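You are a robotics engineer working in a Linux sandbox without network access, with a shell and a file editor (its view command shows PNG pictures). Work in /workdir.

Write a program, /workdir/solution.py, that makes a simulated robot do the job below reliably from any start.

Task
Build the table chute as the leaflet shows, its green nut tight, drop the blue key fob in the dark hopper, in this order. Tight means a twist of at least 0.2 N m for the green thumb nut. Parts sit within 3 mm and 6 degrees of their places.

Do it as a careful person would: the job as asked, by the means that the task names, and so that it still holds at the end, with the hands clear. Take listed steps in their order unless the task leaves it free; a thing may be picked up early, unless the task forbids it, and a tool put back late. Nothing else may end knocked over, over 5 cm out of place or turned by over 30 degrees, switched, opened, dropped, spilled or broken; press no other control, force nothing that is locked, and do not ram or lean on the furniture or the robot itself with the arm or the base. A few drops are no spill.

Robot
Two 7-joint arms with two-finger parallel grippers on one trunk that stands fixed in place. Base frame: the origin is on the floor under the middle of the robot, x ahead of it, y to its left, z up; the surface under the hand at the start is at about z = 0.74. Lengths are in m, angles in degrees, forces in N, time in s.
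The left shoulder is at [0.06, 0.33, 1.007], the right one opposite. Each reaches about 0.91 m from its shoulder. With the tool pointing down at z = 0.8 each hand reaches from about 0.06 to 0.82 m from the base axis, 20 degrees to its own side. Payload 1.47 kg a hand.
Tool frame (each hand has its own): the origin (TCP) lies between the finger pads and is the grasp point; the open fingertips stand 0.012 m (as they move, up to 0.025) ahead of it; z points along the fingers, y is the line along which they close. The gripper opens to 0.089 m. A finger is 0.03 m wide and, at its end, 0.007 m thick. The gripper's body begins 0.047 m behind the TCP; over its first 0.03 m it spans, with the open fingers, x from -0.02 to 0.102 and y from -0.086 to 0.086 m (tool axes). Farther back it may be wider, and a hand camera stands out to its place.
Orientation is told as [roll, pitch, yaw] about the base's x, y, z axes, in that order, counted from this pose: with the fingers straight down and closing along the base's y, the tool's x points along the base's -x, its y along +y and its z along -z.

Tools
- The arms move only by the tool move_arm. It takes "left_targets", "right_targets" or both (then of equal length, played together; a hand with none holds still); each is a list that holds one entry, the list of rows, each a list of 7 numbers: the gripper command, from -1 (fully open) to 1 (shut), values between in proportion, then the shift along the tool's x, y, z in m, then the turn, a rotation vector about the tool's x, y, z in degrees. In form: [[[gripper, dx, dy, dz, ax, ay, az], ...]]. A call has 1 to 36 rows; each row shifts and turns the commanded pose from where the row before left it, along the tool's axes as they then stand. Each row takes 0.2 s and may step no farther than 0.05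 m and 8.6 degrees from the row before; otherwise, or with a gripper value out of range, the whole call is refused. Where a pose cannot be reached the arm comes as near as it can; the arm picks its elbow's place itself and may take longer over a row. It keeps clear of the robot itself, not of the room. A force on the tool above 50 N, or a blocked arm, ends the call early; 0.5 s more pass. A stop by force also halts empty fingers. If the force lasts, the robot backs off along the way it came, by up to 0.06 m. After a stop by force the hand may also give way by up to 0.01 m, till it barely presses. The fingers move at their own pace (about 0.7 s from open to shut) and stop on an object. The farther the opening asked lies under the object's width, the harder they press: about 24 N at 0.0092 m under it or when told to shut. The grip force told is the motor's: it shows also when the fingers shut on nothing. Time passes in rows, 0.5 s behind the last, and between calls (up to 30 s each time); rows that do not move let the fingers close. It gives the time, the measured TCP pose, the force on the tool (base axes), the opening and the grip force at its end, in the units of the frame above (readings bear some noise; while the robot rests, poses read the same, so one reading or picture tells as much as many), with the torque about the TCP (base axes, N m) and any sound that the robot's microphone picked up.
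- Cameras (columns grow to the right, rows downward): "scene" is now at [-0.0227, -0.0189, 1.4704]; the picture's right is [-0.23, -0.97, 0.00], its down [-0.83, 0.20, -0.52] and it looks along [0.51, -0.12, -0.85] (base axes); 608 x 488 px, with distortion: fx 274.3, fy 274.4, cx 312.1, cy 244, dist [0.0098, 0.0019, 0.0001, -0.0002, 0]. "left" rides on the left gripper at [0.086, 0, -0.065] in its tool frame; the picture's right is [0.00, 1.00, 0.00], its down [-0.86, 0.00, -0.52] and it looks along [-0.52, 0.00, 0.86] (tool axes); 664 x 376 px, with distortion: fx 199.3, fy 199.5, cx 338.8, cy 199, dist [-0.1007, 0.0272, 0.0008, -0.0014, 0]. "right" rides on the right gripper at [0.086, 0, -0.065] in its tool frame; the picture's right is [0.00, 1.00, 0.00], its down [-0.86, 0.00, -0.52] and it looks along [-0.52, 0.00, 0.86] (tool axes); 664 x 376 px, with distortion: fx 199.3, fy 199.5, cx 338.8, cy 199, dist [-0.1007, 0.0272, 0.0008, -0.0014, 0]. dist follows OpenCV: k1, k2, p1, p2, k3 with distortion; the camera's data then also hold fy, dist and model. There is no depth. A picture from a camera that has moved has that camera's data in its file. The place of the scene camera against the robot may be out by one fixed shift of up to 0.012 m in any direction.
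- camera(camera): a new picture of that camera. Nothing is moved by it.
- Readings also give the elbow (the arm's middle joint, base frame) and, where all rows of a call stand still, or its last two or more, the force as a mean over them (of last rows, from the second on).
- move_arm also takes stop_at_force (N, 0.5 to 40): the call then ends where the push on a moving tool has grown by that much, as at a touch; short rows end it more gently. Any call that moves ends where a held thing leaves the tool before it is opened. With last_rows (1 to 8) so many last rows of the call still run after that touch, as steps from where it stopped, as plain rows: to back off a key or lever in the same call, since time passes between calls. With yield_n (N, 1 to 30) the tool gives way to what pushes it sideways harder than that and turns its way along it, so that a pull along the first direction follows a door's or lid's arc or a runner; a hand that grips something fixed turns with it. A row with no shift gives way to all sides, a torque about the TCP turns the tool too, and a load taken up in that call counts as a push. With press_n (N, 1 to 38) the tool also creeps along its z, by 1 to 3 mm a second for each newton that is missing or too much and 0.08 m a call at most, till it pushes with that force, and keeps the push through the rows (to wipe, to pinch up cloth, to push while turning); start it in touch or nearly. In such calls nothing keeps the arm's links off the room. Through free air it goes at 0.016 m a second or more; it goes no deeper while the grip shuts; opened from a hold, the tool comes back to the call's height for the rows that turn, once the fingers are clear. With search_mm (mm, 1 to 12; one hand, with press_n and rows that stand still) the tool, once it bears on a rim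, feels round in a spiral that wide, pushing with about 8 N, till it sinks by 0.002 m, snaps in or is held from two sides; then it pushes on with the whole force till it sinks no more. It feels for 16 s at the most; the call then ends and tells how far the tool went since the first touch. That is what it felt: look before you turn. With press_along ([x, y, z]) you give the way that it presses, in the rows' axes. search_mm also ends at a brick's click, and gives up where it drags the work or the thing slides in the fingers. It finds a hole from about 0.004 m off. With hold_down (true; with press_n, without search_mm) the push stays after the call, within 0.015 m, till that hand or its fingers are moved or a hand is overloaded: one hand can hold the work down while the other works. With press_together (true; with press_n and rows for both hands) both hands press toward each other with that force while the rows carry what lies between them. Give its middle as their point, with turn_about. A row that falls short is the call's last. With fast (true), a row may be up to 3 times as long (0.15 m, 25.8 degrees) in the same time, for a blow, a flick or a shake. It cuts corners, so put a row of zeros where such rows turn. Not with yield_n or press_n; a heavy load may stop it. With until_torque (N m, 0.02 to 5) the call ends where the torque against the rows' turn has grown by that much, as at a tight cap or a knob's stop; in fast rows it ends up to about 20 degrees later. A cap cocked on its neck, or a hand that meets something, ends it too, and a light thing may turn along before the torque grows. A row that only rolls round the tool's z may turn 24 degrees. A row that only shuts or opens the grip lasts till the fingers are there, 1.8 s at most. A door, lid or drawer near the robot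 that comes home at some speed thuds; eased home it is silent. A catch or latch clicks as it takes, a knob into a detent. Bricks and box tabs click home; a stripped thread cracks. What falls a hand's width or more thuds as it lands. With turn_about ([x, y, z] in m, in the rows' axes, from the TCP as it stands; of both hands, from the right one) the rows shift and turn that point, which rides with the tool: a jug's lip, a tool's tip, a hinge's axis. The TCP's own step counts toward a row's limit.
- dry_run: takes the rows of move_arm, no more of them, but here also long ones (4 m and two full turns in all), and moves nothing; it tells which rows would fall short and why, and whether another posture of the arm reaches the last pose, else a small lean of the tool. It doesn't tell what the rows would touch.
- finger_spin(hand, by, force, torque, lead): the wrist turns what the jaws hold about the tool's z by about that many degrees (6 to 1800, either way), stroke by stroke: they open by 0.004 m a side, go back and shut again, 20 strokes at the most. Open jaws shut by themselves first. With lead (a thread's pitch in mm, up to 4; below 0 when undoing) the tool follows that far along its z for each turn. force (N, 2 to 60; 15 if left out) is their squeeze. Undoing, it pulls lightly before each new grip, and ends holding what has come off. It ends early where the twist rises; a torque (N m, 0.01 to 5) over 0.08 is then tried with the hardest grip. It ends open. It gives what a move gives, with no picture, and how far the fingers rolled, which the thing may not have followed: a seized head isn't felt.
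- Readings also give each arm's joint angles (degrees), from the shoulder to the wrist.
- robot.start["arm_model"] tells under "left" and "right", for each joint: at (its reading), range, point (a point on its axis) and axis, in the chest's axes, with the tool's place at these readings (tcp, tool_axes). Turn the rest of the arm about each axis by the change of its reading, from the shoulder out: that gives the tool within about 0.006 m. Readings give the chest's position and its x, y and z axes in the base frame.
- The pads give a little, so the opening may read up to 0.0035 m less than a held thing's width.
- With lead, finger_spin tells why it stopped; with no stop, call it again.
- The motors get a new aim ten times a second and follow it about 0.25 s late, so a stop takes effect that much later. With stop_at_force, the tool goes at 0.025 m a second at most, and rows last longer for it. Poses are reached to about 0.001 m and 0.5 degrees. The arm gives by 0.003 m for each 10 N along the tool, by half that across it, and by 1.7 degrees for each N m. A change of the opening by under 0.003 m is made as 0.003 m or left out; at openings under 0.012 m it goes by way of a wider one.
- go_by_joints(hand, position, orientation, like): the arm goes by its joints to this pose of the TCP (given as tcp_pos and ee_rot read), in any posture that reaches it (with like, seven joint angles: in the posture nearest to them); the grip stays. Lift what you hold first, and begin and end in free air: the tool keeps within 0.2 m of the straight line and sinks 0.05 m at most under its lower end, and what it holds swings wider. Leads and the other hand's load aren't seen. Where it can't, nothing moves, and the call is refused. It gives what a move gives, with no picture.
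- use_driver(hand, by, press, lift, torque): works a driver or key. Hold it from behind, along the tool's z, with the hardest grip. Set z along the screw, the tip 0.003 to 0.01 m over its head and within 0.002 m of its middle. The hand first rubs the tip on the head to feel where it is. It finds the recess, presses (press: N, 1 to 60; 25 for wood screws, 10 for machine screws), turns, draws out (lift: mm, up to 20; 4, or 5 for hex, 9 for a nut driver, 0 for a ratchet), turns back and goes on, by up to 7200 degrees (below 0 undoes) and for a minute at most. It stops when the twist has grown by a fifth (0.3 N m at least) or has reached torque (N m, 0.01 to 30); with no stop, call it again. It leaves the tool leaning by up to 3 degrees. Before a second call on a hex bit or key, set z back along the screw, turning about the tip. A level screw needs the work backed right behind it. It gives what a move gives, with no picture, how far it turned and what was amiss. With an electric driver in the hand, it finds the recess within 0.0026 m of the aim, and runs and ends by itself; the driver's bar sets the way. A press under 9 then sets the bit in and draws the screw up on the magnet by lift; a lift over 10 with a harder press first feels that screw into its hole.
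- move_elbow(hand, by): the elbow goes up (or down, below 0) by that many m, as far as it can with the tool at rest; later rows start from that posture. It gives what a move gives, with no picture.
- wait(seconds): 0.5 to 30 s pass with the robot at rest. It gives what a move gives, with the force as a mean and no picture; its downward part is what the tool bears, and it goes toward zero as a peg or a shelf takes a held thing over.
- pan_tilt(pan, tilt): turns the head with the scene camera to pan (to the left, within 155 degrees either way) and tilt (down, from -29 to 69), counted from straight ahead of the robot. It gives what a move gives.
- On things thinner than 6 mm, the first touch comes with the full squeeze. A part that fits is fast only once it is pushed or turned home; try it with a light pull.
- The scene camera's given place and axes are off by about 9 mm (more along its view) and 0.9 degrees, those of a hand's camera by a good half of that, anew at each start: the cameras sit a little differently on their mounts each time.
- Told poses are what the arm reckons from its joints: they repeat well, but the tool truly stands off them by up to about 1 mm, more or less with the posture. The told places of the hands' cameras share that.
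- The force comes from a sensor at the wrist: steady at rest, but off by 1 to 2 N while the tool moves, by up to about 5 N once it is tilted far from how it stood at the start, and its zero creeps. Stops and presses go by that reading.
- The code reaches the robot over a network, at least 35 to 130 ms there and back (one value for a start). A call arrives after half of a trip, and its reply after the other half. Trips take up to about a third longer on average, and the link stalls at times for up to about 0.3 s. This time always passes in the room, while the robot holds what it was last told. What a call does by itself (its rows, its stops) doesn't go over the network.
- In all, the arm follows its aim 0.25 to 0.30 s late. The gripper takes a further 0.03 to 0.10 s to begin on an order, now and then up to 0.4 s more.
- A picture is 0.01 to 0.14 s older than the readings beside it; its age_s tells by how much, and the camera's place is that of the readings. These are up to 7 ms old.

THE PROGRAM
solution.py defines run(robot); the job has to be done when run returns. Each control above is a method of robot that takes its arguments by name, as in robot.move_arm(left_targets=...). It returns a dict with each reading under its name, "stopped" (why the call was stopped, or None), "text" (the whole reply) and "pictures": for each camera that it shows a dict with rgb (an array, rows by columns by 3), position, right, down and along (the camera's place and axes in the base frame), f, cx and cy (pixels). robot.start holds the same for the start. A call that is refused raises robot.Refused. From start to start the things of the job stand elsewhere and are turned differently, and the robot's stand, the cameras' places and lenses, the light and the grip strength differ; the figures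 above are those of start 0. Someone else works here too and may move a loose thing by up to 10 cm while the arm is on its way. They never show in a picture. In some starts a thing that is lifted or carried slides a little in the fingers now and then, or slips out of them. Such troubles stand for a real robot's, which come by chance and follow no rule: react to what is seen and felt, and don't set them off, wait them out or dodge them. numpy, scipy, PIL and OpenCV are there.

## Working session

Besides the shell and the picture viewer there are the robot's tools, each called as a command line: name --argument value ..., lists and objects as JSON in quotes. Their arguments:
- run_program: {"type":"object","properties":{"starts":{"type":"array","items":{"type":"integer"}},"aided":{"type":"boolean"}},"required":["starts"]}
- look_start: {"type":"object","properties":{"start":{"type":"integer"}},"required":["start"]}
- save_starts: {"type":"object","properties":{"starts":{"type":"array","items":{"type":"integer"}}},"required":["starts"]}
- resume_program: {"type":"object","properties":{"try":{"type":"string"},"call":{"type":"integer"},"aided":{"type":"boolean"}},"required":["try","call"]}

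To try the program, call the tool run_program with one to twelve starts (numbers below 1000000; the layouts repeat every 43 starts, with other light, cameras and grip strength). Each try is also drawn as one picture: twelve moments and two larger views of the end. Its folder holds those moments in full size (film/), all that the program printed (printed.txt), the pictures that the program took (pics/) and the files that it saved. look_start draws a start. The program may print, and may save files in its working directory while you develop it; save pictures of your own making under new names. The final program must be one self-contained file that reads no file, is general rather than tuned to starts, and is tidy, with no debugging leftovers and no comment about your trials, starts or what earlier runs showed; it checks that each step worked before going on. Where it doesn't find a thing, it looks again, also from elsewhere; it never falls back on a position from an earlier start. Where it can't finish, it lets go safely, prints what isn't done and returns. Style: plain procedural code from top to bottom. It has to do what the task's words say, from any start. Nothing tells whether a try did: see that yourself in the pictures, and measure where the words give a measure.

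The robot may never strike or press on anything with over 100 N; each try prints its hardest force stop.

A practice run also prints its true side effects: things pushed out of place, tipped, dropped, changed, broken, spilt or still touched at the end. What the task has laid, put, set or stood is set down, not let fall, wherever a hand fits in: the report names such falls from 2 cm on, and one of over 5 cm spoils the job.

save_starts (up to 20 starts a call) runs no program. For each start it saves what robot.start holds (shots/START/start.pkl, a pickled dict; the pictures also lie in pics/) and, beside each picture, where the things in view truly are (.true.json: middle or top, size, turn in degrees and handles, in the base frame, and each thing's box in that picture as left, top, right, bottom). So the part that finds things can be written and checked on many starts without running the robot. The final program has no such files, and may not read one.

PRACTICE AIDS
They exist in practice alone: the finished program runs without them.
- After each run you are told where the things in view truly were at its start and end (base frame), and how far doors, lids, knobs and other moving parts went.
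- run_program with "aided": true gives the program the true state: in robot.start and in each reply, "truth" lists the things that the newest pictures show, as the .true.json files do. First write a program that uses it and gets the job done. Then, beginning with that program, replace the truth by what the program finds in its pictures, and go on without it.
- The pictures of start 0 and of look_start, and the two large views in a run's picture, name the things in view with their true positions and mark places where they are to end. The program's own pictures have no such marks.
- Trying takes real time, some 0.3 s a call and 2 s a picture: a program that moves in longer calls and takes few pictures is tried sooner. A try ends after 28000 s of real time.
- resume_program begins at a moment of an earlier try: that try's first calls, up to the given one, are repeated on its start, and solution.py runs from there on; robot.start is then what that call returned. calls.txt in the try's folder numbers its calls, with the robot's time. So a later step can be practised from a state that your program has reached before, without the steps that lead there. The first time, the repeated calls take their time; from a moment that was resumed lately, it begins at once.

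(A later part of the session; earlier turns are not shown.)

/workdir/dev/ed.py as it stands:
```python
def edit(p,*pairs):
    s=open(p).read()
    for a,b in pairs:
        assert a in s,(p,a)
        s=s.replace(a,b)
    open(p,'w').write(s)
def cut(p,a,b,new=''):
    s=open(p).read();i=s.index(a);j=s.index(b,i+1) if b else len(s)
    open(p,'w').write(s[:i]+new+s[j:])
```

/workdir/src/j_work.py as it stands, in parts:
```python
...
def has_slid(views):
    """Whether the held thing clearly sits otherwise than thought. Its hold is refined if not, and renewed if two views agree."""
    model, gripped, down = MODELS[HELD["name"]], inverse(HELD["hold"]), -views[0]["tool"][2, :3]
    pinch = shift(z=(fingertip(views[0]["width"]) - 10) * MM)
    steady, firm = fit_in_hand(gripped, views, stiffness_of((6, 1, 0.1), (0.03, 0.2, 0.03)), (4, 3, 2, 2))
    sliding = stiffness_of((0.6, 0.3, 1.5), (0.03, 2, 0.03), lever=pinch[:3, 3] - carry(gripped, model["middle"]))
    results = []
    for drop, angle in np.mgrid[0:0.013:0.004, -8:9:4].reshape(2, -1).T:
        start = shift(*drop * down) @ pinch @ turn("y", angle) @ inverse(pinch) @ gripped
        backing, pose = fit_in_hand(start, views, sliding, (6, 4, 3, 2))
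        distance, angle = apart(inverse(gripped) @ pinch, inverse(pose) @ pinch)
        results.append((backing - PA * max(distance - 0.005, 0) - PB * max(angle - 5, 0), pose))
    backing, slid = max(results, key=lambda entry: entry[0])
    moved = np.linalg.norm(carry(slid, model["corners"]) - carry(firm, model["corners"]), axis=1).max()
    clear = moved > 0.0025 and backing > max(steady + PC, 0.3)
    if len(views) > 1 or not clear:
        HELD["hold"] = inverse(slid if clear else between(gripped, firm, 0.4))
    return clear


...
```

```bash
cd /workdir; sed -n 150,230p src/j_work.py; cat dev/sum.py dev/aim.py dev/L.sh dev/drops.py dev/nut.py; ls runs
```

```text
        press_down(robot, hand, 7)
    if height_over(hand, goal) > 0.003:
        press_down(robot, hand, 12, search_mm=reach)
    if height_over(hand, goal) < depth - 0.005:
        press_down(robot, hand, 14)
    return abs(height_over(hand, goal)) < min(depth - 0.005, 0.008)


def thread_holds(robot, hand):
    """Whether the held nut resists a light pull."""
    start = tool_of(hand)
    holds = not glide(robot, hand, raised(start, 0.005), pace=0.002, stop_at_force=3)
    glide(robot, hand, start, pace=0.002, stop_at_force=4)
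    return holds


def start_thread(robot, hand, goal, depth, reach):
    """Sets the nut on the stud's tip and feels round if need be; tells whether the thread has taken it.

    A nut that has fallen may be upside down. Then it slips all the way down the stud, and that is noted in the hold.
    """
    touch_down(robot, hand, goal, depth)
    height, holds = height_over(hand, goal), thread_holds(robot, hand)
    if not holds and height > THREAD / 2:
        press_down(robot, hand, 8, search_mm=reach)
        height, holds = height_over(hand, goal), thread_holds(robot, hand)
    if not holds and height < THREAD / 2 and "nut" in FALLEN:
        HELD["hold"] = turned_over("nut") @ HELD["hold"]
    return holds


def twist_on(hand, axis):
    """The torque (N m) about an upright axis that works against screwing down."""
    return READING[hand + "_moment"][2] + np.cross(tool_of(hand)[:3, 3] - axis, force_of(hand))[2]


def screw_poses(axis, start, first, last):
    return [screwed(axis, degrees) @ start for degrees in np.linspace(first, last, int(abs(last - first) / 7.9) + 2)[1:]]


def tighten(robot, move):
    """Screws the nut down stroke by stroke, and once it is snug in small steps; tells whether it is home and tight."""
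    hand, start, stud = move["hand"], AIMS[move["hand"]], middle_of("nut", move["goal"])
    axis = stud + np.clip(middle_of("nut", held_pose(start)) - stud, -MM, MM)
    lowest = carry(start, hand_model(NUT_OPENING, True)["corners"])[:, 2].min()
    home = raised(start, move["goal"][2, 3] + OVER_ARM - lowest)
    stroke, turned, snug = max(stroke_from(hand, home), 30), 0, False
    for _ in range(12 * 360 // stroke):
        zero, twist = twist_on(hand, axis), 0
        set_grip(robot, hand, 0)
        if snug:
            for degrees in range(3, min(stroke, 45) + 1, 3):
                glide(robot, hand, screwed(axis, degrees) @ start)
                twist = max(twist, twist_on(hand, axis) - zero)
                if twist > 1.4 * TIGHT:
                    break
            if twist > 1.1 * TIGHT:
                return turned > 4 * 360
            snug = twist > 0.7 * TIGHT
        else:
            snug = not glide(robot, hand, *screw_poses(axis, start, 0, stroke), until_torque=0.7 * TIGHT)
        degrees = apart(start, tool_of(hand))[1]
        turned += degrees
        set_grip(robot, hand, NUT_OPENING)
        start = raised(home, max(THREAD - PITCH * turned / 360, 0))
        glide(robot, hand, *screw_poses(axis, start, degrees, 0))
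        if apart(start, tool_of(hand))[0] > 1.3 * MM:
            AIMS[hand] = tool_of(hand)
            glide(robot, hand, start)
    return False


def lower(robot, move, view, reach):
    """Brings the held thing down to its goal from where it hovers; tells whether it is there."""
    name, hand = move["name"], move["hand"]
    if not move["home"]:
        touch_down(robot, hand, move["goal"], 0.004)
        return height_over(hand, move["goal"]) < 0.012
    goal, depth = plate_offset(view) @ move["goal"], seat_of(name)[1]
    if name == "fob":
        glide(robot, hand, raised(goal, depth) @ HELD["hold"], goal @ HELD["hold"], stop_at_force=4)
"sum.py RUNPREFIX : the notable lines of the runs' logs"
import sys,glob,re,os
N=int(os.environ.get('N',24))
for d in sorted(glob.glob('runs/%s*'%sys.argv[1]),key=lambda d:int(re.sub(r'\D','',d.split('start')[1]))):
    L=open(d+'/dev.txt').read().split('\n');o=[];miss=[];tw=''
    for k,l in enumerate(L):
        s=re.sub(r'\s+',' ',l).strip();w=s.split(' ');t=' '.join(w[:1]+w[2:]).replace("'",'')
        m=re.search(r'= feel_home (\w+) seated-aim \[ ?(\S+) (\S+) ',s)
        if m: miss.append('%.1f'%(float(m[2])**2+float(m[3])**2)**.5+('' if m[1]=='True' else '!'))
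        if '= tighten' in s: tw='nut %s M%s'%(w[4],re.search(r' M(\S+)',L[k-1])[1] if ' M' in L[k-1] else '?')
        if (re.search(r'#SLID|#MOVED|REFUSED|Traceback|Error|= (take|put) (again|lost|stuck)|= (has_slid) True|= (feel_home|start_thread|sits_home|follow|park|find_again|search_for) False|= search_near|#FAILED|  shove |SHOVE|= next_move None|= goal_for_held|TABLE.*cpu|left the|blocked|above 50|too high',s)
            or '= find_the_rest' in s and '[]' not in s or 'sound' in s or ('touch' in s and re.search(r"force': (5|6|8|10|15)\}",s))):
            if '#MOVED dark hopper' in s and '0.98' in s.split('->')[0] and '0.98' in s.split('->')[1]: continue
            if '#MOVED' in s and re.search(r'fob|nut',s) and k>len(L)-40: continue
            if "#SLID" in s and (not os.environ.get("SLID") and ("INJECT" in L[k-1] or max(abs(float(x)) for x in re.search(r"\[(.*?)\]",s)[1].split())<3.4)) or "= put lost" in s: continue
            if "REFUSED" in s and o and "REFUSED" in o[-1]: o[-1]+=" "+w[0];continue
            o.append('  '+t[:int(sys.argv[2]) if len(sys.argv)>2 else 150])
    E=[l for l in L if re.match(r' *\d+ +\d+\.\d',l)][-1]
    print(d[5:],'calls',E.split()[0],'t',E.split()[1],'aim',' '.join(miss),tw);print('\n'.join(o[:N]+(['  ...']+o[-4:] if len(o)>N else [])))
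import sys,glob,re
import numpy as np
R={}
for d in sorted(sum((glob.glob('runs/%s*'%a) for a in sys.argv[1:]),[])):
    cur=None
    for l in open(d+'/dev.txt'):
        s=re.sub(r'\s+',' ',l).replace('[ ','[')
        m=re.search(r'(put |goal_for_held )<(.*?) (left|right) c\S+ w\d+ tilt \S+/(\d+) cam \S+/(\S+)',s)
        if m: cur=(m[2],m[3][0],int(m[4]),int(m[5]));n=0
        m=re.search(r'held err \[(\S+) (\S+) ([^ \]]+)',s)
        if m: he=[float(x) for x in m.groups()]
        m=re.search(r'= plate_offset \[(\S+) (\S+)',s)
        if m: po=[float(x) for x in m.groups()];srch=''
        if 'search_mm' in s: srch='S'
        m=re.search(r'= feel_home (\w+) seated-aim \[(\S+) (\S+) ([^ \]]+)',s)
        if m: R.setdefault(cur[0],[]).append('%s %s t%d c%4d %s%s aim %4.1f %4.1f %4.1f  po %4.1f %4.1f  herr %4.1f %4.1f %4.1f'%(d[-2:],cur[1],cur[2],cur[3],m[1][0],srch or ' ',float(m[2]),float(m[3]),float(m[4]),*po,*he))
import os
for n,L in R.items():
    if re.search(os.environ.get('W','.'),n): print(n);print('\n'.join(L))
#!/bin/sh
# L.sh RUN FROM TO : raw lines by call number
awk -v a=$2 -v b=$3 '$1>=a && $1<=b' runs/$1/dev.txt | sed -e "s/stop_at_force/saf/; s/the left tool went since the first touch/went/; s/the right tool went since the first touch/went/; s/it sank and bears again, or is held from two sides/sank/; s/  */ /g; s/\.move_arm/mv/; s/\.go_by_joints/gj/; s/'//g" | cut -c1-${4:-200}


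# ---- development: drop each part once, and go on after a failure where that makes sense
_DROPPED = []
_put0 = put
def put(robot, move):
    name, hand = move["name"], move["hand"]
    if name in _DROPPED or name not in _DROP_NAMES: return _put0(robot, move)
    _DROPPED.append(name)
    rng = np.random.default_rng(int(READING["time"] * 100))
    start = AIMS[hand]
    for _ in range(20):
        way = turn("z", rng.normal(0, 50))[:3, :3] @ unit((move["goal"] - held_pose(start))[:3, 3] * (1, 1, 0)) * rng.uniform(0.005, 0.035)
        up = rng.uniform(0.02, 0.033)
        poses = [shift(*(way * max(k - 1, 0) + UP * up * min(k, 3.5))) @ start for k in range(7)]
        joints = [best_posture(ARMS[hand], p, joints_of(hand))[0] for p in poses]
        if all(j is not None for j in joints) and min(room_at(hand, p, j) for p, j in list(zip(poses, joints))[2:]) > 0.012: break
    else:
        poses = [raised(start, 0.012 * k) for k in range(7)]
    rows = [row(hand, to_step(inverse(a) @ b)) for a, b in zip(poses, poses[1:])]
    for r in rows[3:]: r[0] = float(1 - 2 * min(move["width"] + 14, OPEN) / OPEN)
    _log("INJECT", name)
    send(robot, hand, rows)
    AIMS[hand] = tool_of(hand)
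    return _put0(robot, move) if still_held(robot, move) else "lost"

def run(robot):
    note(robot.start)
    for hand in HANDS:
        ARMS[hand], AIMS[hand] = arm_geometry(robot.start, hand), tool_of(hand)
        GRIPS[hand], MOUNTS[hand] = OPEN, np.eye(4)
    take_stock(robot)
    needs = {**PILLAR_UNDER, "nut": "hopper", "fob": "hopper"}
    for name in ORDER:
        if name in needs and needs[name] not in BUILT: continue
        if build(robot, name): BUILT.append(name)
        else: print("FAILED", name); _log("#FAILED", name)
    park(robot, BUSY["hand"])
_DROP_NAMES = ORDER
_FLIPPED = []
_TIMES = {"nut": 3, "sign": 0, "fob": 0}
_put1 = put
def put(robot, move):
    name, hand = move["name"], move["hand"]
    if name not in _TIMES or not move["home"]: return _put0(robot, move)
    if name == "nut" and _TRUTH[_TN["nut"]]["tilt"] > 150: _FLIPPED.append(1)
    if _TIMES[name] == 0 or name == "nut" and (_TRUTH[_TN["nut"]]["tilt"] > 150 or _FLIPPED): return _put0(robot, move)
    _TIMES[name] -= 1
    if name != "nut":
        if name in _DROPPED: _DROPPED.remove(name)
        return _put1(robot, move)
    goals = [raised(g, 0.03) for g, _ in rests_for("nut", [resting_on("nut", (1, 0, 0.25)), resting_on("nut", (1, 0, -0.2))])]
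    opts = [(reach_cost(hand, g @ p @ HELD["hold"], []) + 2 * (g[2, 2] > 0), k, j) for k, g in enumerate(goals) for j, p in enumerate(likenesses("nut")) if tilt_of(g @ p @ HELD["hold"]) < 100]
    for c, k, j in sorted(opts)[:30]:
        T = goals[k] @ likenesses("nut")[j] @ HELD["hold"]
        T = raised(T, max(0.03 - room_for(hand_model(40), T, enough=0.05), 0))
        J = best_posture(ARMS[hand], T)[0]
        if J is None or room_at(hand, T, J) < 0.015 or forearm_room(hand, J) < 0.03: continue
        if route_to(hand, T):
            travel(robot, hand, T); break
    _log("INJECT nut")
    set_grip(robot, hand, 60)
    still_held(robot, move)
    return "lost"

def run(robot):
    note(robot.start)
    for hand in HANDS:
        ARMS[hand], AIMS[hand] = arm_geometry(robot.start, hand), tool_of(hand)
        GRIPS[hand], MOUNTS[hand] = OPEN, np.eye(4)
    take_stock(robot)
    for name in ("hopper", "nut"):
        if build(robot, name): BUILT.append(name)
        else: print("FAILED", name); _log("#FAILED", name)
    park(robot, BUSY["hand"])
004_start4
005_start2
006_start34
007_start0
007_start11
007_start14
007_start17
007_start22
007_start23
007_start30
007_start32
007_start38
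007_start4
007_start7
007_start9
008_start0
009_start0
010_start0
010_start1
010_start2
010_start3
011_start10
011_start15
011_start2
011_start5
011_start6
011_start8
012_start1
013_start3
014_start0
015_start0
016_start0
016_start1
016_start3
017_start1
018_start11
018_start14
018_start2
018_start5
019_start17
019_start22
019_start4
019_start9
020_start17
020_start22
020_start4
020_start9
021_start43
021_start44
021_start45
021_start46
021_start47
021_start48
021_start49
021_start50
021_start51
021_start52
021_start53
021_start54
```

```bash
cd /workdir; python3 - <<'E'
import sys; sys.path.insert(0,'dev')
from ed import *
edit('src/j_work.py',("backing - PA * max(distance - 0.005, 0) - PB * max(angle - 5, 0)","backing - 10 * max(distance - 0.005, 0) - 0.015 * max(angle - 5, 0)"),("steady + PC","steady + 0.13"))
E
W=section python3 dev/aim.py 021
```

```text
low section
43 l t0 c  90 T  aim  0.9 -1.5  0.1  po  0.5 -0.5  herr -0.1  0.3  0.6
44 l t0 c  90 T  aim  1.1 -1.8 -1.3  po -0.3  0.0  herr -0.5  0.3  0.2
45 l t0 c  90 T  aim  1.0 -2.3 -0.4  po  0.3 -0.2  herr -0.4  0.9  1.3
46 l t0 c  90 T  aim  0.9 -1.3 -0.4  po -0.3 -0.7  herr  0.1 -1.1  0.6
47 l t14 c  90 T  aim  1.2 -1.4 -0.2  po -0.9 -0.3  herr -1.0 -0.4  0.3
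48 l t0 c  90 T  aim  1.7 -2.2 -1.0  po  0.5  0.3  herr  0.5 -0.6  0.6
49 l t0 c  90 T  aim  1.2 -2.0 -1.2  po  0.3  0.2  herr  0.4 -0.2  0.2
50 r t10 c  90 T  aim  1.6  0.1 -0.2  po  0.1  0.5  herr  0.9 -0.7  0.7
51 r t3 c  90 T  aim  1.2  0.3  0.1  po  0.1 -0.1  herr  1.0 -0.9  0.1
52 l t20 c -90 T  aim  1.0 -0.9 -1.0  po -0.5  0.3  herr  0.2  1.1 -0.6
53 l t0 c -90 T  aim  1.7 -1.2 -0.7  po -0.3 -1.0  herr  0.3 -0.1  0.7
54 l t0 c  90 T  aim  1.7 -1.1 -0.6  po -0.2 -0.4  herr -0.3  0.6  0.6
medium section
43 l t0 c -90 T  aim  1.3 -2.4 -0.7  po  0.3 -0.2  herr -0.3 -0.3  0.9
44 l t0 c  90 T  aim  1.2 -1.6 -0.0  po -0.1  0.6  herr -0.3  1.2  0.6
45 l t1 c  90 T  aim  1.0 -2.9 -0.3  po  0.3  0.5  herr  0.5  0.7  1.4
46 l t0 c  90 T  aim  1.6 -1.6 -0.5  po -0.1 -0.1  herr -0.3 -1.0  0.2
47 l t0 c -90 T  aim  1.3 -1.9 -0.0  po -0.4 -0.1  herr -1.0 -0.4  1.1
48 l t0 c -90 T  aim  2.0 -2.1 -0.8  po  0.3  0.2  herr -0.2  0.7 -0.1
49 l t0 c -90 T  aim  1.1 -2.0 -0.5  po -0.1  0.5  herr  0.3  0.0  0.6
50 r t0 c -90 T  aim  2.5  0.3 -1.0  po  0.2 -0.4  herr  0.7  0.2 -0.1
51 r t4 c  90 T  aim  1.5  0.8 -0.0  po  0.5  0.1  herr  0.4 -1.0  0.1
52 l t10 c  90 T  aim  1.4 -1.8  0.1  po -0.2  0.4  herr  0.5 -1.0  0.8
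53 l t0 c  90 T  aim  1.5 -1.7 -0.3  po -0.2  0.3  herr  0.6  0.3 -0.1
54 l t0 c  90 T  aim  1.7 -1.2 -0.6  po -0.1  0.2  herr  0.2  0.4  0.0
high section
43 l t0 c  90 FS aim  1.1  5.0 10.3  po  0.8 -0.1  herr -0.3  0.1 10.8
43 l t0 c  90 FS aim  1.0  6.0  9.4  po  0.6 -0.0  herr -0.3  0.1 10.5
43 l t0 c  90 FS aim -4.6  4.5 15.5  po  0.7 -0.0  herr  0.0 -0.9  1.1
43 r t10 c -90 T  aim  1.7  1.4 -0.3  po -0.3  0.3  herr -0.2 -1.5  0.2
44 l t10 c  90 T  aim  1.9 -0.8 -0.0  po  0.3  0.4  herr  0.0  0.8  0.7
45 l t10 c  90 FS aim  0.8 -0.2 14.4  po  1.0 -0.3  herr  0.4 -0.3  0.3
45 l t10 c  90 FS aim  0.3  6.2 14.6  po  0.9  0.2  herr -0.1  0.4  0.6
45 l t10 c  90 T  aim  1.1 -0.1  0.3  po  0.9 -0.3  herr  0.5 -0.3  1.1
46 l t10 c  90 FS aim  1.0 -1.3 13.6  po  0.4 -0.2  herr -0.1  0.9  0.4
46 l t10 c  90 FS aim  1.1  5.3 12.9  po  0.4 -0.1  herr  0.4  0.7 -0.0
46 l t7 c  90 FS aim -3.0 -3.6 13.5  po  0.6 -0.3  herr  0.5 -0.8 -0.3
46 l t0 c  90 FS aim  1.4  0.1 14.2  po  0.4 -0.4  herr  0.1 -0.8  0.5
46 l t0 c  90 T  aim  0.8 -0.0 -0.3  po  0.7 -0.4  herr  0.2 -0.6  0.1
47 l t0 c  90 T  aim  1.5 -1.9 -0.3  po -0.2  0.4  herr -1.1 -1.2  0.6
48 l t3 c -90 T  aim  1.9 -1.5 -0.7  po  0.3  0.8  herr -0.1  0.7  0.5
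49 l t0 c -90 T  aim  1.6 -1.7  0.0  po -0.0  0.7  herr -0.3 -0.4  0.4
50 r t0 c -90 T  aim  2.5  0.8  0.4  po  0.4 -0.0  herr -0.1 -0.1  0.8
51 r t0 c  90 FS aim  1.7  0.7 14.4  po  0.8  0.2  herr  0.8  0.3  0.7
51 r t0 c  90 T  aim -0.3  0.5  0.0  po  1.0 -0.3  herr  0.0 -0.1  0.3
52 l t10 c -90 T  aim  0.9 -1.0 -0.4  po  0.1  0.3  herr  0.0  0.5  0.4
53 l t0 c -90 FS aim  1.2 -1.0 14.4  po  0.1  0.0  herr -0.4  0.9  0.4
53 l t0 c -90 T  aim  0.8 -0.6  0.1  po  0.3 -0.1  herr  0.1  0.1 -0.0
54 l t0 c  90 T  aim  2.4 -1.1 -0.3  po  0.4 -0.0  herr  0.1 -0.6 -0.5
```

```bash
cd /workdir; grep -n "put <high" runs/021_start4[3-9]/dev.txt | cut -c1-150; N=30 python3 dev/sum.py 021 170
```

```text
021_start43 calls 452 t 955.5 aim 0.7 1.0 2.0 1.7 2.7 5.1! 6.1! 6.4! 2.2 0.6 1.9 2.0 nut True M0.35
  170 #MOVED high-walled slide section [0.285, 0.005, 0.781] -28.0 -> [0.272, -0.076, 0.781] -18.0 0
  171 = follow False sup 0.07
  171 = take lost
  180 = search_near True true [272. -76. 781.] tilt 0 err [-0.7 0.1 0.4] tilt 0 cpu15
  190 #SLID high-walled slide section [-0.5 0. 4.5] gravity [-0. 0. 1.] tilt 0 3
  193 #SLID high-walled slide section [-0.1 -0.2 5.5] gravity [-0. -0. 1.] tilt 3 5
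  198 = feel_home False seated-aim [ 1.1 5. 10.3] seated-global [ 1.9 4.9 10.3]
  199 = goal_for_held <high section left c3.1 w56 tilt 0/0 cam 180/90 open 76/76>
  206 #MOVED tall pillar [0.44, -0.038, 0.82] -179.0 -> [0.441, -0.034, 0.821] -180.0 3
  206 = feel_home False seated-aim [1. 6. 9.4] seated-global [1.6 6. 9.4]
  207 #MOVED tall pillar [0.441, -0.034, 0.821] -180.0 -> [0.44, -0.038, 0.82] 180.0 1
  207 = goal_for_held <high section left c6.1 w56 tilt 0/0 cam -180/90 open 76/76>
  210 = has_slid True held[ 0.7 -0. 8. 0. 0.4 -0. ]
  210 = goal_for_held <high section left c6.1 w56 tilt 0/0 cam -180/90 open 76/76>
  217 #MOVED tall pillar [0.441, -0.037, 0.82] 180.0 -> [0.438, -0.037, 0.821] 180.0 2
  217 = feel_home False seated-aim [-4.6 4.5 15.5] seated-global [-3.9 4.5 15.5]
  218 = goal_for_held <high section left c0.0 w56 tilt 0/0 cam -180/-135 open 76/76> TABLE [431.7 95.3 740. ]
  229 = put again cpu2
  232 = follow False sup 0.40
  232 = take lost
  241 = search_near True true [430. 94. 781.] tilt 0 err [0.8 0.1 0.4] tilt 0 cpu16
  400 = sits_home False sup 0.89
021_start44 calls 438 t 896.3 aim 0.7 0.6 1.9 2.1 2.0 2.1 0.7 0.9 0.9 nut True M0.32
  118 #MOVED low slide section [0.493, 0.265, 0.774] -67.0 -> [0.544, 0.266, 0.774] -79.0 0
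  119 = follow False sup 0.15
  119 = take lost
  129 = search_near True true [544. 266. 774.] tilt 0 err [0.2 0. 0.1] tilt 0 cpu27
  346 = next_move <guard right c12.5 w58 tilt 3/0 cam 141/-90 open 78/78> TABLE [300.4 48.6 742.8] cpu46
  368 = put again
021_start45 calls 381 t 805.3 aim 0.7 1.3 2.4 2.5 3.1 0.8! 6.2! 1.1 0.6 1.0 1.4 nut True M0.28
  159 = has_slid True held[ 0.3 0.6 2. -0. -1.5 0. ]
  159 = goal_for_held <medium section left c0.1 w56 tilt 1/1 cam -180/90 open 76/76>
  189 = feel_home False seated-aim [ 0.8 -0.2 14.4] seated-global [ 1.8 -0.5 14.4]
  190 = goal_for_held <high section left c3.2 w56 tilt 10/10 cam -180/90 open 76/76>
  197 #MOVED tall pillar [0.49, 0.012, 0.82] 180.0 -> [0.491, 0.015, 0.821] -180.0 2
  197 = feel_home False seated-aim [ 0.3 6.2 14.6] seated-global [ 1.2 6.4 14.6]
  198 = goal_for_held <high section left c6.2 w56 tilt 10/10 cam -180/90 open 76/76>
021_start46 calls 494 t 1019.1 aim 0.3 0.5 1.7 1.6 2.3 1.6! 5.4! 4.7! 1.4! 0.8 0.2 1.8 0.6 nut True M0.32
  71 = take again
  179 !REFUSED go_by_joints it found no way there; nothing moved
  189 = feel_home False seated-aim [ 1. -1.3 13.6] seated-global [ 1.4 -1.5 13.6]
  190 = goal_for_held <high section left c3.2 w56 tilt 10/10 cam -180/90 open 76/76>
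  197 #MOVED tall pillar [0.491, 0.163, 0.82] 90.0 -> [0.492, 0.166, 0.821] 90.0 3
  197 = feel_home False seated-aim [ 1.1 5.3 12.9] seated-global [ 1.5 5.2 12.9]
  198 #MOVED tall pillar [0.492, 0.166, 0.821] 90.0 -> [0.49, 0.163, 0.82] 90.0 0
  198 = goal_for_held <high section left c6.2 w56 tilt 10/10 cam -180/90 open 76/76>
  201 = has_slid True held[-1.5 0.2 -0.9 0. -2.6 0. ]
  201 = goal_for_held <high section left c6.2 w56 tilt 7/7 cam -180/90 open 76/76>
  208 #MOVED medium slide section [0.49, 0.09, 0.873] -90.0 -> [0.49, 0.087, 0.873] -90.0 1
  208 #MOVED tall pillar [0.49, 0.163, 0.82] 90.0 -> [0.49, 0.16, 0.821] 90.0 2
  208 = feel_home False seated-aim [-3. -3.6 13.5] seated-global [-2.5 -3.9 13.5]
  209 #MOVED tall pillar [0.49, 0.16, 0.821] 90.0 -> [0.49, 0.163, 0.82] 90.0 0
  209 = goal_for_held <high section left c0.1 w56 tilt 7/7 cam -180/-45 open 76/76> TABLE [313.7 135.2 740. ]
  210 #MOVED medium slide section [0.49, 0.087, 0.873] -90.0 -> [0.49, 0.09, 0.873] -90.0 0
  215 = has_slid True held[-0.2 -0.1 -1.7 0. -2.3 0. ]
  215 = goal_for_held <high section left c0.1 w56 tilt 5/5 cam -180/-45 open 76/76> TABLE [313.7 135.2 740. ]
  223 = put again cpu2
  242 = feel_home False seated-aim [ 1.4 0.1 14.2] seated-global [ 1.8 -0.3 14.2]
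  243 = goal_for_held <high section left c3.1 w56 tilt 0/0 cam 180/90 open 76/76>
  422 = sits_home False sup 0.84
  448 = has_slid True held[ 5.1 -0.2 8.6 -0. 9. 0. ]
  448 = goal_for_held <sign left c1.9 w60 tilt 29/29 cam 90/-180 open 80/80>
  458 #MOVED green sign [0.444, 0.096, 0.776] 87.0 -> [0.443, 0.096, 0.779] 87.0 9
  459 #MOVED green sign [0.443, 0.096, 0.779] 87.0 -> [0.427, 0.097, 0.758] 90.0 116
  461 = sits_home False sup 0.16
021_start47 calls 444 t 919.9 aim 0.9 0.9 2.4 1.8 2.3 2.4 0.6 0.8 1.1 nut True M0.33
  102 #MOVED low slide section [0.426, 0.193, 0.774] -113.0 -> [0.406, 0.208, 0.774] -86.0 0
  102 #SLID tall pillar [ 31.6 53.1 124.3] gravity [-0. -0. 1.] tilt 0 91
  102 .go_by_joints l dt2.1 dq145 off104 [525.1 243. 938.6] F [-0.5 -1.3 0.1] w0.0 stopped: the held thing left the tool {stopped (left hand): the held thing left the tool;
  103 #SLID tall pillar [-4.1 4.5 3.9] gravity [-0. -0. 1.] tilt 91 90
  112 = follow False sup 0.21
  112 = search_near True true [499. 185. 750.] tilt 90 err [-1.2 -0.5 1.5] tilt 89 cpu34
  112 = next_move <tall pillar left c16.0 w20 tilt 29/60 cam -96/135 open 32/40> TABLE [264.1 33.4 740. ] cpu15
  134 = put again
  168 #SLID low slide section [-0.6 0.3 5.6] gravity [-0.2 0. 1. ] tilt 0 4
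  172 = has_slid True held[-1.6 -0.6 5.4 0. -3.6 0. ]
  172 = goal_for_held <low section left c0.3 w56 tilt 14/14 cam -180/90 open 76/76>
  216 = follow False sup 0.34
  216 = take lost
  230 = search_near True true [303. 250. 781.] tilt 0 err [-0.7 0.5 0.4] tilt 0 cpu16
  254 #MOVED dark hopper [0.486, -0.366, 0.762] -120.0 -> [0.466, -0.423, 0.762] -122.0 0
  255 = follow False sup 0.16
  255 = take lost
  264 = search_near True true [ 465. -425. 762.] tilt 0 err [-0.4 -1.1 -0. ] tilt 0 cpu43
  431 #MOVED print board [0.305, -0.246, 0.751] -92.0 -> [0.297, -0.246, 0.751] -96.0 0
021_start48 calls 440 t 882.7 aim 2.0 1.0 2.2 2.8 2.9 2.4 0.6 0.9 2.3 nut True M0.25
  178 #SLID high-walled slide section [1.6 0.8 4.7] gravity [-0. -0. 1.] tilt 0 2
  182 = has_slid True held[ 0.1 0.4 5.6 0. 2.8 -0. ]
  182 = goal_for_held <high section left c0.1 w56 tilt 3/3 cam -0/-90 open 76/76>
  372 !REFUSED go_by_joints it found no way there; nothing moved 373
  387 = next_move <SHOVE dish right c0.1 tilt 0 by [-27.8 3. 0. ]> cpu63
  387 shove <SHOVE dish right c0.1 tilt 0 by [-27.8 3. 0. ]>
  394 #MOVED clear dish [0.406, 0.005, 0.769] 67.0 -> [0.369, 0.006, 0.764] 65.0 0
  427 #MOVED print board [0.378, -0.287, 0.751] -82.0 -> [0.371, -0.288, 0.751] -86.0 0
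021_start49 calls 380 t 753.5 aim 2.0 2.1 1.8 2.3 2.3 2.3 0.8 0.8 0.6 nut True M0.31
  95 #MOVED medium pillar [0.488, -0.106, 0.8] -90.0 -> [0.49, -0.104, 0.799] -90.0 0
  321 #MOVED orange dish guard [0.49, -0.347, 0.793] -180.0 -> [0.49, -0.347, 0.796] -180.0 2
  322 #MOVED orange dish guard [0.49, -0.347, 0.796] -180.0 -> [0.49, -0.344, 0.793] -180.0 3
  324 = sits_home False sup 0.90
  361 = take again
021_start50 calls 423 t 849.2 aim 1.2 1.0 3.1 1.6 2.5 2.6 0.1 0.6 1.6 nut True M0.32
  20 = find_the_rest None [short pillar] cpu56
  146 #MOVED low slide section [0.442, -0.377, 0.833] -90.0 -> [0.44, -0.377, 0.836] -90.0 1
  200 #MOVED dark hopper [0.502, -0.672, 0.762] -106.0 -> [0.509, -0.76, 0.762] -101.0 0
  201 = follow False sup 0.14
  201 = take lost
  211 = search_near True true [ 509. -760. 762.] tilt 0 err [ 0.6 -0.1 -0. ] tilt 0 cpu24
  222 #SLID dark hopper [-1.2 1.3 4. ] gravity [-0. -0. 1.] tilt 0 3
  225 = has_slid True held[-1. 0.5 3.1 0. 2.5 -0. ]
  225 = goal_for_held <hopper right c1.0 w32 tilt 2/2 cam 90/0 open 52/52>
  376 #MOVED orange dish guard [0.44, -0.546, 0.795] -180.0 -> [0.44, -0.544, 0.793] -180.0 3
  396 #MOVED green sign [0.393, -0.303, 0.765] 90.0 -> [0.393, -0.304, 0.769] 90.0 3
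  397 #MOVED green sign [0.393, -0.304, 0.769] 90.0 -> [0.392, -0.304, 0.765] 90.0 0
  404 = take again
021_start51 calls 408 t 798.4 aim 0.7 0.8 1.9 1.2 1.7 1.8! 0.6 0.8 1.9 0.3 nut True M0.28
  126 #SLID low slide section [-0.4 0.1 5.6] gravity [-0. -0. 1.] tilt 0 3
  131 = has_slid True held[ 0.7 0.5 4.7 -0. -3.4 -0. ]
  131 = goal_for_held <low section right c0.1 w56 tilt 3/3 cam 180/90 open 76/76>
  153 #SLID medium slide section [0.4 0.1 4.7] gravity [-0. -0. 1.] tilt 0 4
  157 = has_slid True held[ 0.2 0.1 3.1 -0. -4. -0. ]
  157 = goal_for_held <medium section right c0.1 w56 tilt 4/4 cam 180/90 open 76/76>
  187 = feel_home False seated-aim [ 1.7 0.7 14.4] seated-global [ 2.5 0.8 14.4]
  188 = goal_for_held <high section right c3.1 w56 tilt 0/0 cam -180/90 open 76/76>
  353 #MOVED orange dish guard [0.491, -0.197, 0.793] -180.0 -> [0.49, -0.197, 0.796] -180.0 2
  354 #MOVED orange dish guard [0.49, -0.197, 0.796] -180.0 -> [0.49, -0.194, 0.793] -180.0 3
  356 = sits_home False sup 0.91
021_start52 calls 538 t 979.9 aim 0.9 1.8 2.7 1.3 2.3 1.3 0.7 1.9 0.5 nut True M0.23
  53 #SLID short pillar [ -7.3 3.2 137.2] gravity [ 0.2 -0. 1. ] tilt 0 2
  53 .go_by_joints l dt2.2 dq143 off82 [603.6 119.7 927.5] F [-0.9 -2.4 -0.2] w0.0 stopped: the held thing left the tool {heard: thud, stopped (left hand): the held thing l
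  54 #SLID short pillar [ 7.3 3.7 -1.3] gravity [ 0.2 -0. 1. ] tilt 2 0
  61 = search_near True true [596. 151. 773.] tilt 0 err [ 0.2 -0.2 -0. ] tilt 0 cpu4
  122 !REFUSED go_by_joints it found no way there; nothing moved 123
  245 = has_slid True held[-0.8 0.1 -2.1 -0. -4.5 -0. ]
  245 = goal_for_held <nut right c1.1 w27 tilt 35/16 cam -30/-115 open 47/47> TABLE [ 465.5 -193.2 746.8]
  255 #MOVED green thumb nut [0.465, -0.196, 0.752] 74.0 -> [0.464, -0.192, 0.747] 80.0 0
  265 = search_near True true [ 464. -192. 747.] tilt 0 err [ 0.8 -0.6 -0.5] tilt 0
  469 !REFUSED go_by_joints it found no way there; nothing moved
  482 #MOVED orange dish guard [0.639, -0.297, 0.794] 180.0 -> [0.64, -0.294, 0.793] -180.0 3
  484 = next_move <SHOVE dish right c0.1 tilt 0 by [-27.8 2.9 0. ]> cpu66
  484 shove <SHOVE dish right c0.1 tilt 0 by [-27.8 2.9 0. ]>
  491 #MOVED clear dish [0.505, -0.044, 0.769] 142.0 -> [0.467, -0.043, 0.764] 141.0 0
021_start53 calls 375 t 777.4 aim 0.6 0.6 1.5 2.1 2.3 1.6! 1.0 0.6 4.3 0.3 nut True M0.29
  163 = sits_home False sup 0.31
  191 = feel_home False seated-aim [ 1.2 -1. 14.4] seated-global [ 1.3 -1. 14.4]
  192 = goal_for_held <high section left c3.1 w56 tilt 0/0 cam -0/-90 open 76/76>
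  327 #MOVED orange dish guard [0.441, -0.193, 0.792] 180.0 -> [0.44, -0.193, 0.795] 180.0 4
  328 #MOVED orange dish guard [0.44, -0.193, 0.795] 180.0 -> [0.44, -0.196, 0.793] 180.0 0
021_start54 calls 636 t 1101.7 aim 0.6 1.1 1.5 2.0 2.1 2.6 0.4 1.0 0.5 nut True M0.24
  20 = find_the_rest None [short pillar] cpu57
  41 = next_move <short pillar left c10.4 w20 tilt 0/0 cam 10/0 open 40/40> TABLE [281.7 -25.7 749.9] cpu22
  64 = put again
  567 !REFUSED go_by_joints it found no way there; nothing moved
  576 #MOVED orange dish guard [0.49, -0.146, 0.793] -180.0 -> [0.49, -0.146, 0.796] 180.0 0
  577 #MOVED orange dish guard [0.49, -0.146, 0.796] 180.0 -> [0.49, -0.145, 0.793] 180.0 1
  579 = next_move <SHOVE dish right c0.1 tilt 0 by [-25.9 10.6 0. ]> cpu58
  579 shove <SHOVE dish right c0.1 tilt 0 by [-25.9 10.6 0. ]>
  586 #MOVED clear dish [0.355, 0.133, 0.769] 179.0 -> [0.319, 0.144, 0.764] 179.0 0
  588 = follow False sup 0.39
```

```bash
cd /workdir; dev/L.sh 021_start53 178 202 220; echo; dev/L.sh 021_start45 180 206 220; echo; dev/L.sh 021_start51 180 196 220
```

```text
 178 328.4 .look left 
 178 328.4 = follow True high section[ 0.1 0.1 -0. -0. -0. -0.1] sup 0.53 
 179 328.4 mv l 3 {saf: 5} [312.8 82.3 816.2] F [ 0.2 -0.2 -0.2] w75.9 
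 180 330.9 mv l 1 [312.7 82.3 816.4] F [ 0.3 -0.1 -0.4] w55.9 
 181 332.5 mv l 2 {saf: 15} [312.3 82.2 856.7] F [-0.1 0.2 -1.2] w55.9 
 182 334.9 mv l 1 [312.2 82.2 856.5] F [-0.2 0.3 -1.1] w55.9 
 182 335.7 = take held 
 182 335.7 put <high section left c0.3 w56 tilt 0/0 cam 0/-90 open 76/76>
 183 335.7 mv l 5 [ 311.8 81.8 1016.8] F [ 0.2 0.2 -0.7] w55.9 
 184 337.6 gj l dt2.1 dq66 off2 [ 440.7 110.1 1021.1] F [ 0.2 0.1 -1.4] w55.9 
 185 339.7 mv l 2 {saf: 6} [440.6 110.2 981.6] F [ 0. -0.3 -1.1] w55.9 
 186 342.1 mv l 1 [440.6 110.2 981.8] F [ 0. -0.4 -1.1] w55.9 
 187 343.0 .look left held err [-0.4 0.9 0.4] yaw -90.0 tilt 0
 187 343.0 = has_slid False held[ 0.3 0. 0. 0. 0. -0. ] 
 187 343.0 = plate_offset [0.1 0. 0. ] y-0 
 188 343.0 mv l 2 {saf: 4} [440.2 106. 974.9] F [ 0.1 -0.1 -1. ] w55.9 
 189 344.5 mv l 10 {saf: 4} [441.2 105.7 969.3] F [0.2 0.1 0.1] w55.9 row 5: touch 
 190 346.0 mv l 5 {press_n: 7} [441.2 105.7 969.3] F [-0.8 0.1 6. ] w55.9 
 191 347.6 mv l 5 {press_n: 12, search_mm: 4} [441.4 105.7 969.2] F [0.1 0.4 7.1] w55.9 {went: [0.0002, 0.0, 0.0]}
 191 364.4 = feel_home False seated-aim [ 1.2 -1. 14.4] seated-global [ 1.3 -1. 14.4] 
 192 364.4 mv l 2 {saf: 15} [440.5 106. 980.4] F [ 0. -0.3 -1.1] w55.9 
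 192 365.9 = goal_for_held <high section left c3.1 w56 tilt 0/0 cam -0/-90 open 76/76> 
 193 365.9 mv l 2 {saf: 6} [439.2 110.9 980.5] F [-0.1 -0.1 -0.9] w55.9 
 194 366.9 mv l 1 [439.3 110.8 980.4] F [-0.1 0. -1. ] w55.9 
 195 367.7 .look left held err [ 0.1 0.1 -0. ] yaw -89.0 tilt 0
 195 367.7 = has_slid False held[ 0.2 -0.1 0. 0. 0. -0. ] 
 195 367.7 = plate_offset [ 0.3 -0.1 -0. ] y-0 
 196 367.7 mv l 2 {saf: 4} [439.7 107.3 974.5] F [ 0.1 0. -1.4] w55.9 
 197 369.3 mv l 10 {saf: 4} [440.4 106.7 955. ] F [ 0.1 0.2 -0.5] w55.9 row 9: touch 
 198 371.7 mv l 5 {press_n: 14} [441.3 106.1 954.9] F [-1.7 0.8 13.6] w55.9 
 198 373.4 = feel_home True seated-aim [ 0.8 -0.6 0.1] seated-global [ 1. -0.7 0.1] 
 199 373.4 mv l 2 [440. 107.3 954.9] F [ 0.5 -0.6 1.8] w55.9 
 200 374.4 mv l 1 [439.7 107.2 953.8] F [-0.3 0. -0.1] w74.7 
 201 375.4 mv l 3 {saf: 8} [ 439.9 107.1 1034. ] F [-0.3 0.2 -0.1] w75.1 
 202 379.4 .look left 
 202 379.4 = sits_home True sup 0.44 
 202 379.4 = put home cpu1
 202 379.4 = next_move <hopper right c1.7 w32 tilt 0/0 cam -38/-0 open 52/52> 
 202 379.4 take <hopper right c1.7 w32 tilt 0/0 cam -38/-0 open 52/52>

 180 335.9 mv l 3 [321.1 -3. 936.1] F [-1. -0.2 -0.6] w56.0 
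 181 337.6 gj l dt5.9 dq264 off1 [ 468.2 26.4 1048.6] F [-0.7 -0.3 -1. ] w56.0 
 182 343.5 mv l 2 [ 467.7 26.3 1008.6] F [-0.9 -0.5 -0.6] w56.0 
 183 344.6 mv l 2 {saf: 6} [490.7 9.1 980.4] F [-0.8 -0.4 -0.6] w56.0 
 184 347.0 mv l 1 [490.5 9.3 980.5] F [-1. -0.2 -0.4] w56.0 
 185 347.9 .look left held err [ 0.4 -0.3 0.3] yaw -90.0 tilt 0
 185 347.9 = has_slid False held[ 0.3 0.4 -0. -0. 0. 0. ] 
 185 347.9 = plate_offset [ 1. -0.3 0. ] y-0 
 186 347.9 mv l 2 {saf: 4} [491.5 4.5 974.9] F [-1. -0.4 -0.7] w56.0 
 187 349.4 mv l 10 {saf: 4} [491.2 4.7 969. ] F [-0.9 -0.4 -0.1] w56.0 row 4: touch 
 188 350.9 mv l 5 {press_n: 7} [491.7 4.1 969. ] F [-1.6 0.2 7.4] w56.0 
 189 352.5 mv l 5 {press_n: 12, search_mm: 4} [492.2 4.8 969. ] F [-0.9 -0.4 6.9] w56.0 {went: [0.0005, 0.0005, 0.0]}
 189 369.3 = feel_home False seated-aim [ 0.8 -0.2 14.4] seated-global [ 1.8 -0.5 14.4] 
 190 369.3 mv l 2 {saf: 15} [491.2 5.8 979.3] F [-0.7 -0.5 -0.8] w56.0 
 190 370.8 = goal_for_held <high section left c3.2 w56 tilt 10/10 cam -180/90 open 76/76> 
 191 370.8 mv l 2 {saf: 6} [489.6 10.5 980. ] F [-0.4 -0.3 -0.9] w56.0 
 192 371.9 mv l 1 [489.6 10.6 979.8] F [-0.6 -0.4 -0.7] w56.0 
 193 372.7 .look left held err [-0.1 0.4 0.6] yaw -90.0 tilt 0
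 193 372.7 = has_slid False held[ 0.2 0.3 -0. 0. 0. 0. ] 
 193 372.7 = plate_offset [0.9 0.2 0. ] y-0 
 194 372.7 mv l 2 {saf: 4} [490.7 6.6 973.1] F [-0.5 -0.6 -0.9] w56.0 
 195 374.2 mv l 10 {saf: 4} [490.5 6.1 968.9] F [-0.7 -0.6 0.4] w56.0 row 4: touch 
 196 375.7 mv l 5 {press_n: 7} [490.9 5.6 968.8] F [-1.5 -0.6 5.6] w56.0 
 197 377.3 #MOVED tall pillar [0.49, 0.012, 0.82] 180.0 -> [0.491, 0.015, 0.821] -180.0 2
 197 377.3 mv l 5 {press_n: 12, search_mm: 7} [491.5 11.5 969.1] F [-1.8 -1.8 8.9] w56.0 {went: [0.0007, 0.0061, 0.0003]}
 197 394.1 = feel_home False seated-aim [ 0.3 6.2 14.6] seated-global [ 1.2 6.4 14.6] 
 198 394.1 mv l 2 {saf: 15} [491.3 14. 980.4] F [-0.4 -0.6 -0.8] w56.0 
 198 395.7 = goal_for_held <high section left c6.2 w56 tilt 10/10 cam -180/90 open 76/76> 
 199 395.7 mv l 2 {saf: 6} [489.8 10.7 980. ] F [-0.4 -0.6 -0.8] w56.0 
 200 396.7 mv l 1 [489.9 10.8 980.2] F [-0.4 -0.6 -0.9] w56.0 
 201 397.6 .look left held err [ 0.5 -0.3 1.1] yaw -90.0 tilt 0
 201 397.6 = has_slid False held[ 0.2 0.1 -0. 0. 0. 0. ] 
 201 397.6 = plate_offset [ 0.9 -0.3 0. ] y-0 
 202 397.6 mv l 2 {saf: 4} [490.4 6.6 974.9] F [-0.6 -0.3 -0.5] w56.0 
 203 399.1 mv l 10 {saf: 4} [491.3 5.3 955. ] F [-0.5 -0.6 0.7] w56.0 row 10: touch 
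 204 401.6 mv l 5 {press_n: 14} [492.1 4.3 954.8] F [-2.3 -0.6 13.1] w56.0 
 204 403.3 = feel_home True seated-aim [ 1.1 -0.1 0.3] seated-global [ 1.9 -0.4 0.3] 
 205 403.3 mv l 2 [492. 5.4 955.2] F [-0.9 -1.1 2.3] w56.0 
 206 404.3 mv l 1 [491.3 5.8 954.2] F [-0.8 -0.7 0. ] w75.1 

 180 334.6 mv r 2 [ 510.1 130.2 1008.6] F [ 0.1 0.1 -0.6] w56.2 
 181 335.7 mv r 2 {saf: 6} [490.8 109.7 981. ] F [ 0.3 0.2 -0.6] w56.2 
 182 338.1 mv r 1 [490.7 109.8 981.1] F [ 0.3 0.3 -0.6] w56.2 
 183 338.9 .look right held err [0.8 0.3 0.7] yaw -90.0 tilt 0
 183 338.9 = has_slid False held[-0.2 0.2 0. -0. -0.1 0. ] 
 183 338.9 = plate_offset [0.8 0.2 0. ] y-0 
 184 338.9 mv r 2 {saf: 4} [491.5 106.5 974.7] F [-0.1 0.6 -0.6] w56.2 
 185 340.3 mv r 10 {saf: 4} [491.8 107.3 969.3] F [ 0.4 0.4 -0.1] w56.2 row 5: touch 
 186 341.9 mv r 5 {press_n: 7} [491.6 107.4 969.2] F [-0.3 -0.4 6.2] w56.2 
 187 343.6 mv r 5 {press_n: 12, search_mm: 4} [492.5 107. 969.2] F [0.1 0.1 7.4] w56.2 {went: [0.0011, -0.0003, -0.0001]}
 187 360.4 = feel_home False seated-aim [ 1.7 0.7 14.4] seated-global [ 2.5 0.8 14.4] 
 188 360.4 mv r 2 {saf: 15} [491.4 106.3 980. ] F [-0.3 0.4 -0.7] w56.2 
 188 361.9 = goal_for_held <high section right c3.1 w56 tilt 0/0 cam -180/90 open 76/76> 
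 189 361.9 mv r 2 {saf: 6} [488.7 109.7 979.7] F [ 0.2 0.3 -1. ] w56.2 
 190 362.9 mv r 1 [488.8 109.6 979.7] F [ 0.2 0.4 -1. ] w56.2 
 191 363.8 .look right held err [ 0. -0.1 0.3] yaw -90.0 tilt 0
 191 363.8 = has_slid False held[-0.2 0.2 0. -0. -0.1 0. ] 
 191 363.8 = plate_offset [ 1. -0.3 0. ] y-0 
 192 363.8 mv r 2 {saf: 4} [489.4 105.2 974. ] F [ 0.2 -0.1 -0.6] w56.2 
 193 365.2 mv r 10 {saf: 4} [490. 105.7 955.2] F [0.1 0.4 0.5] w56.2 row 9: touch 
 194 367.6 mv r 5 {press_n: 14} [490.4 106.6 954.8] F [-1. -0.3 12.4] w56.2 
 194 369.2 = feel_home True seated-aim [-0.3 0.5 0. ] seated-global [0.7 0.2 0. ] 
 195 369.2 mv r 2 [490.2 105.9 955.1] F [0. 0.5 3.2] w56.2 
 196 370.3 mv r 1 [489.8 105.3 952.2] F [-0.1 -0.2 0. ] w75.2 
```

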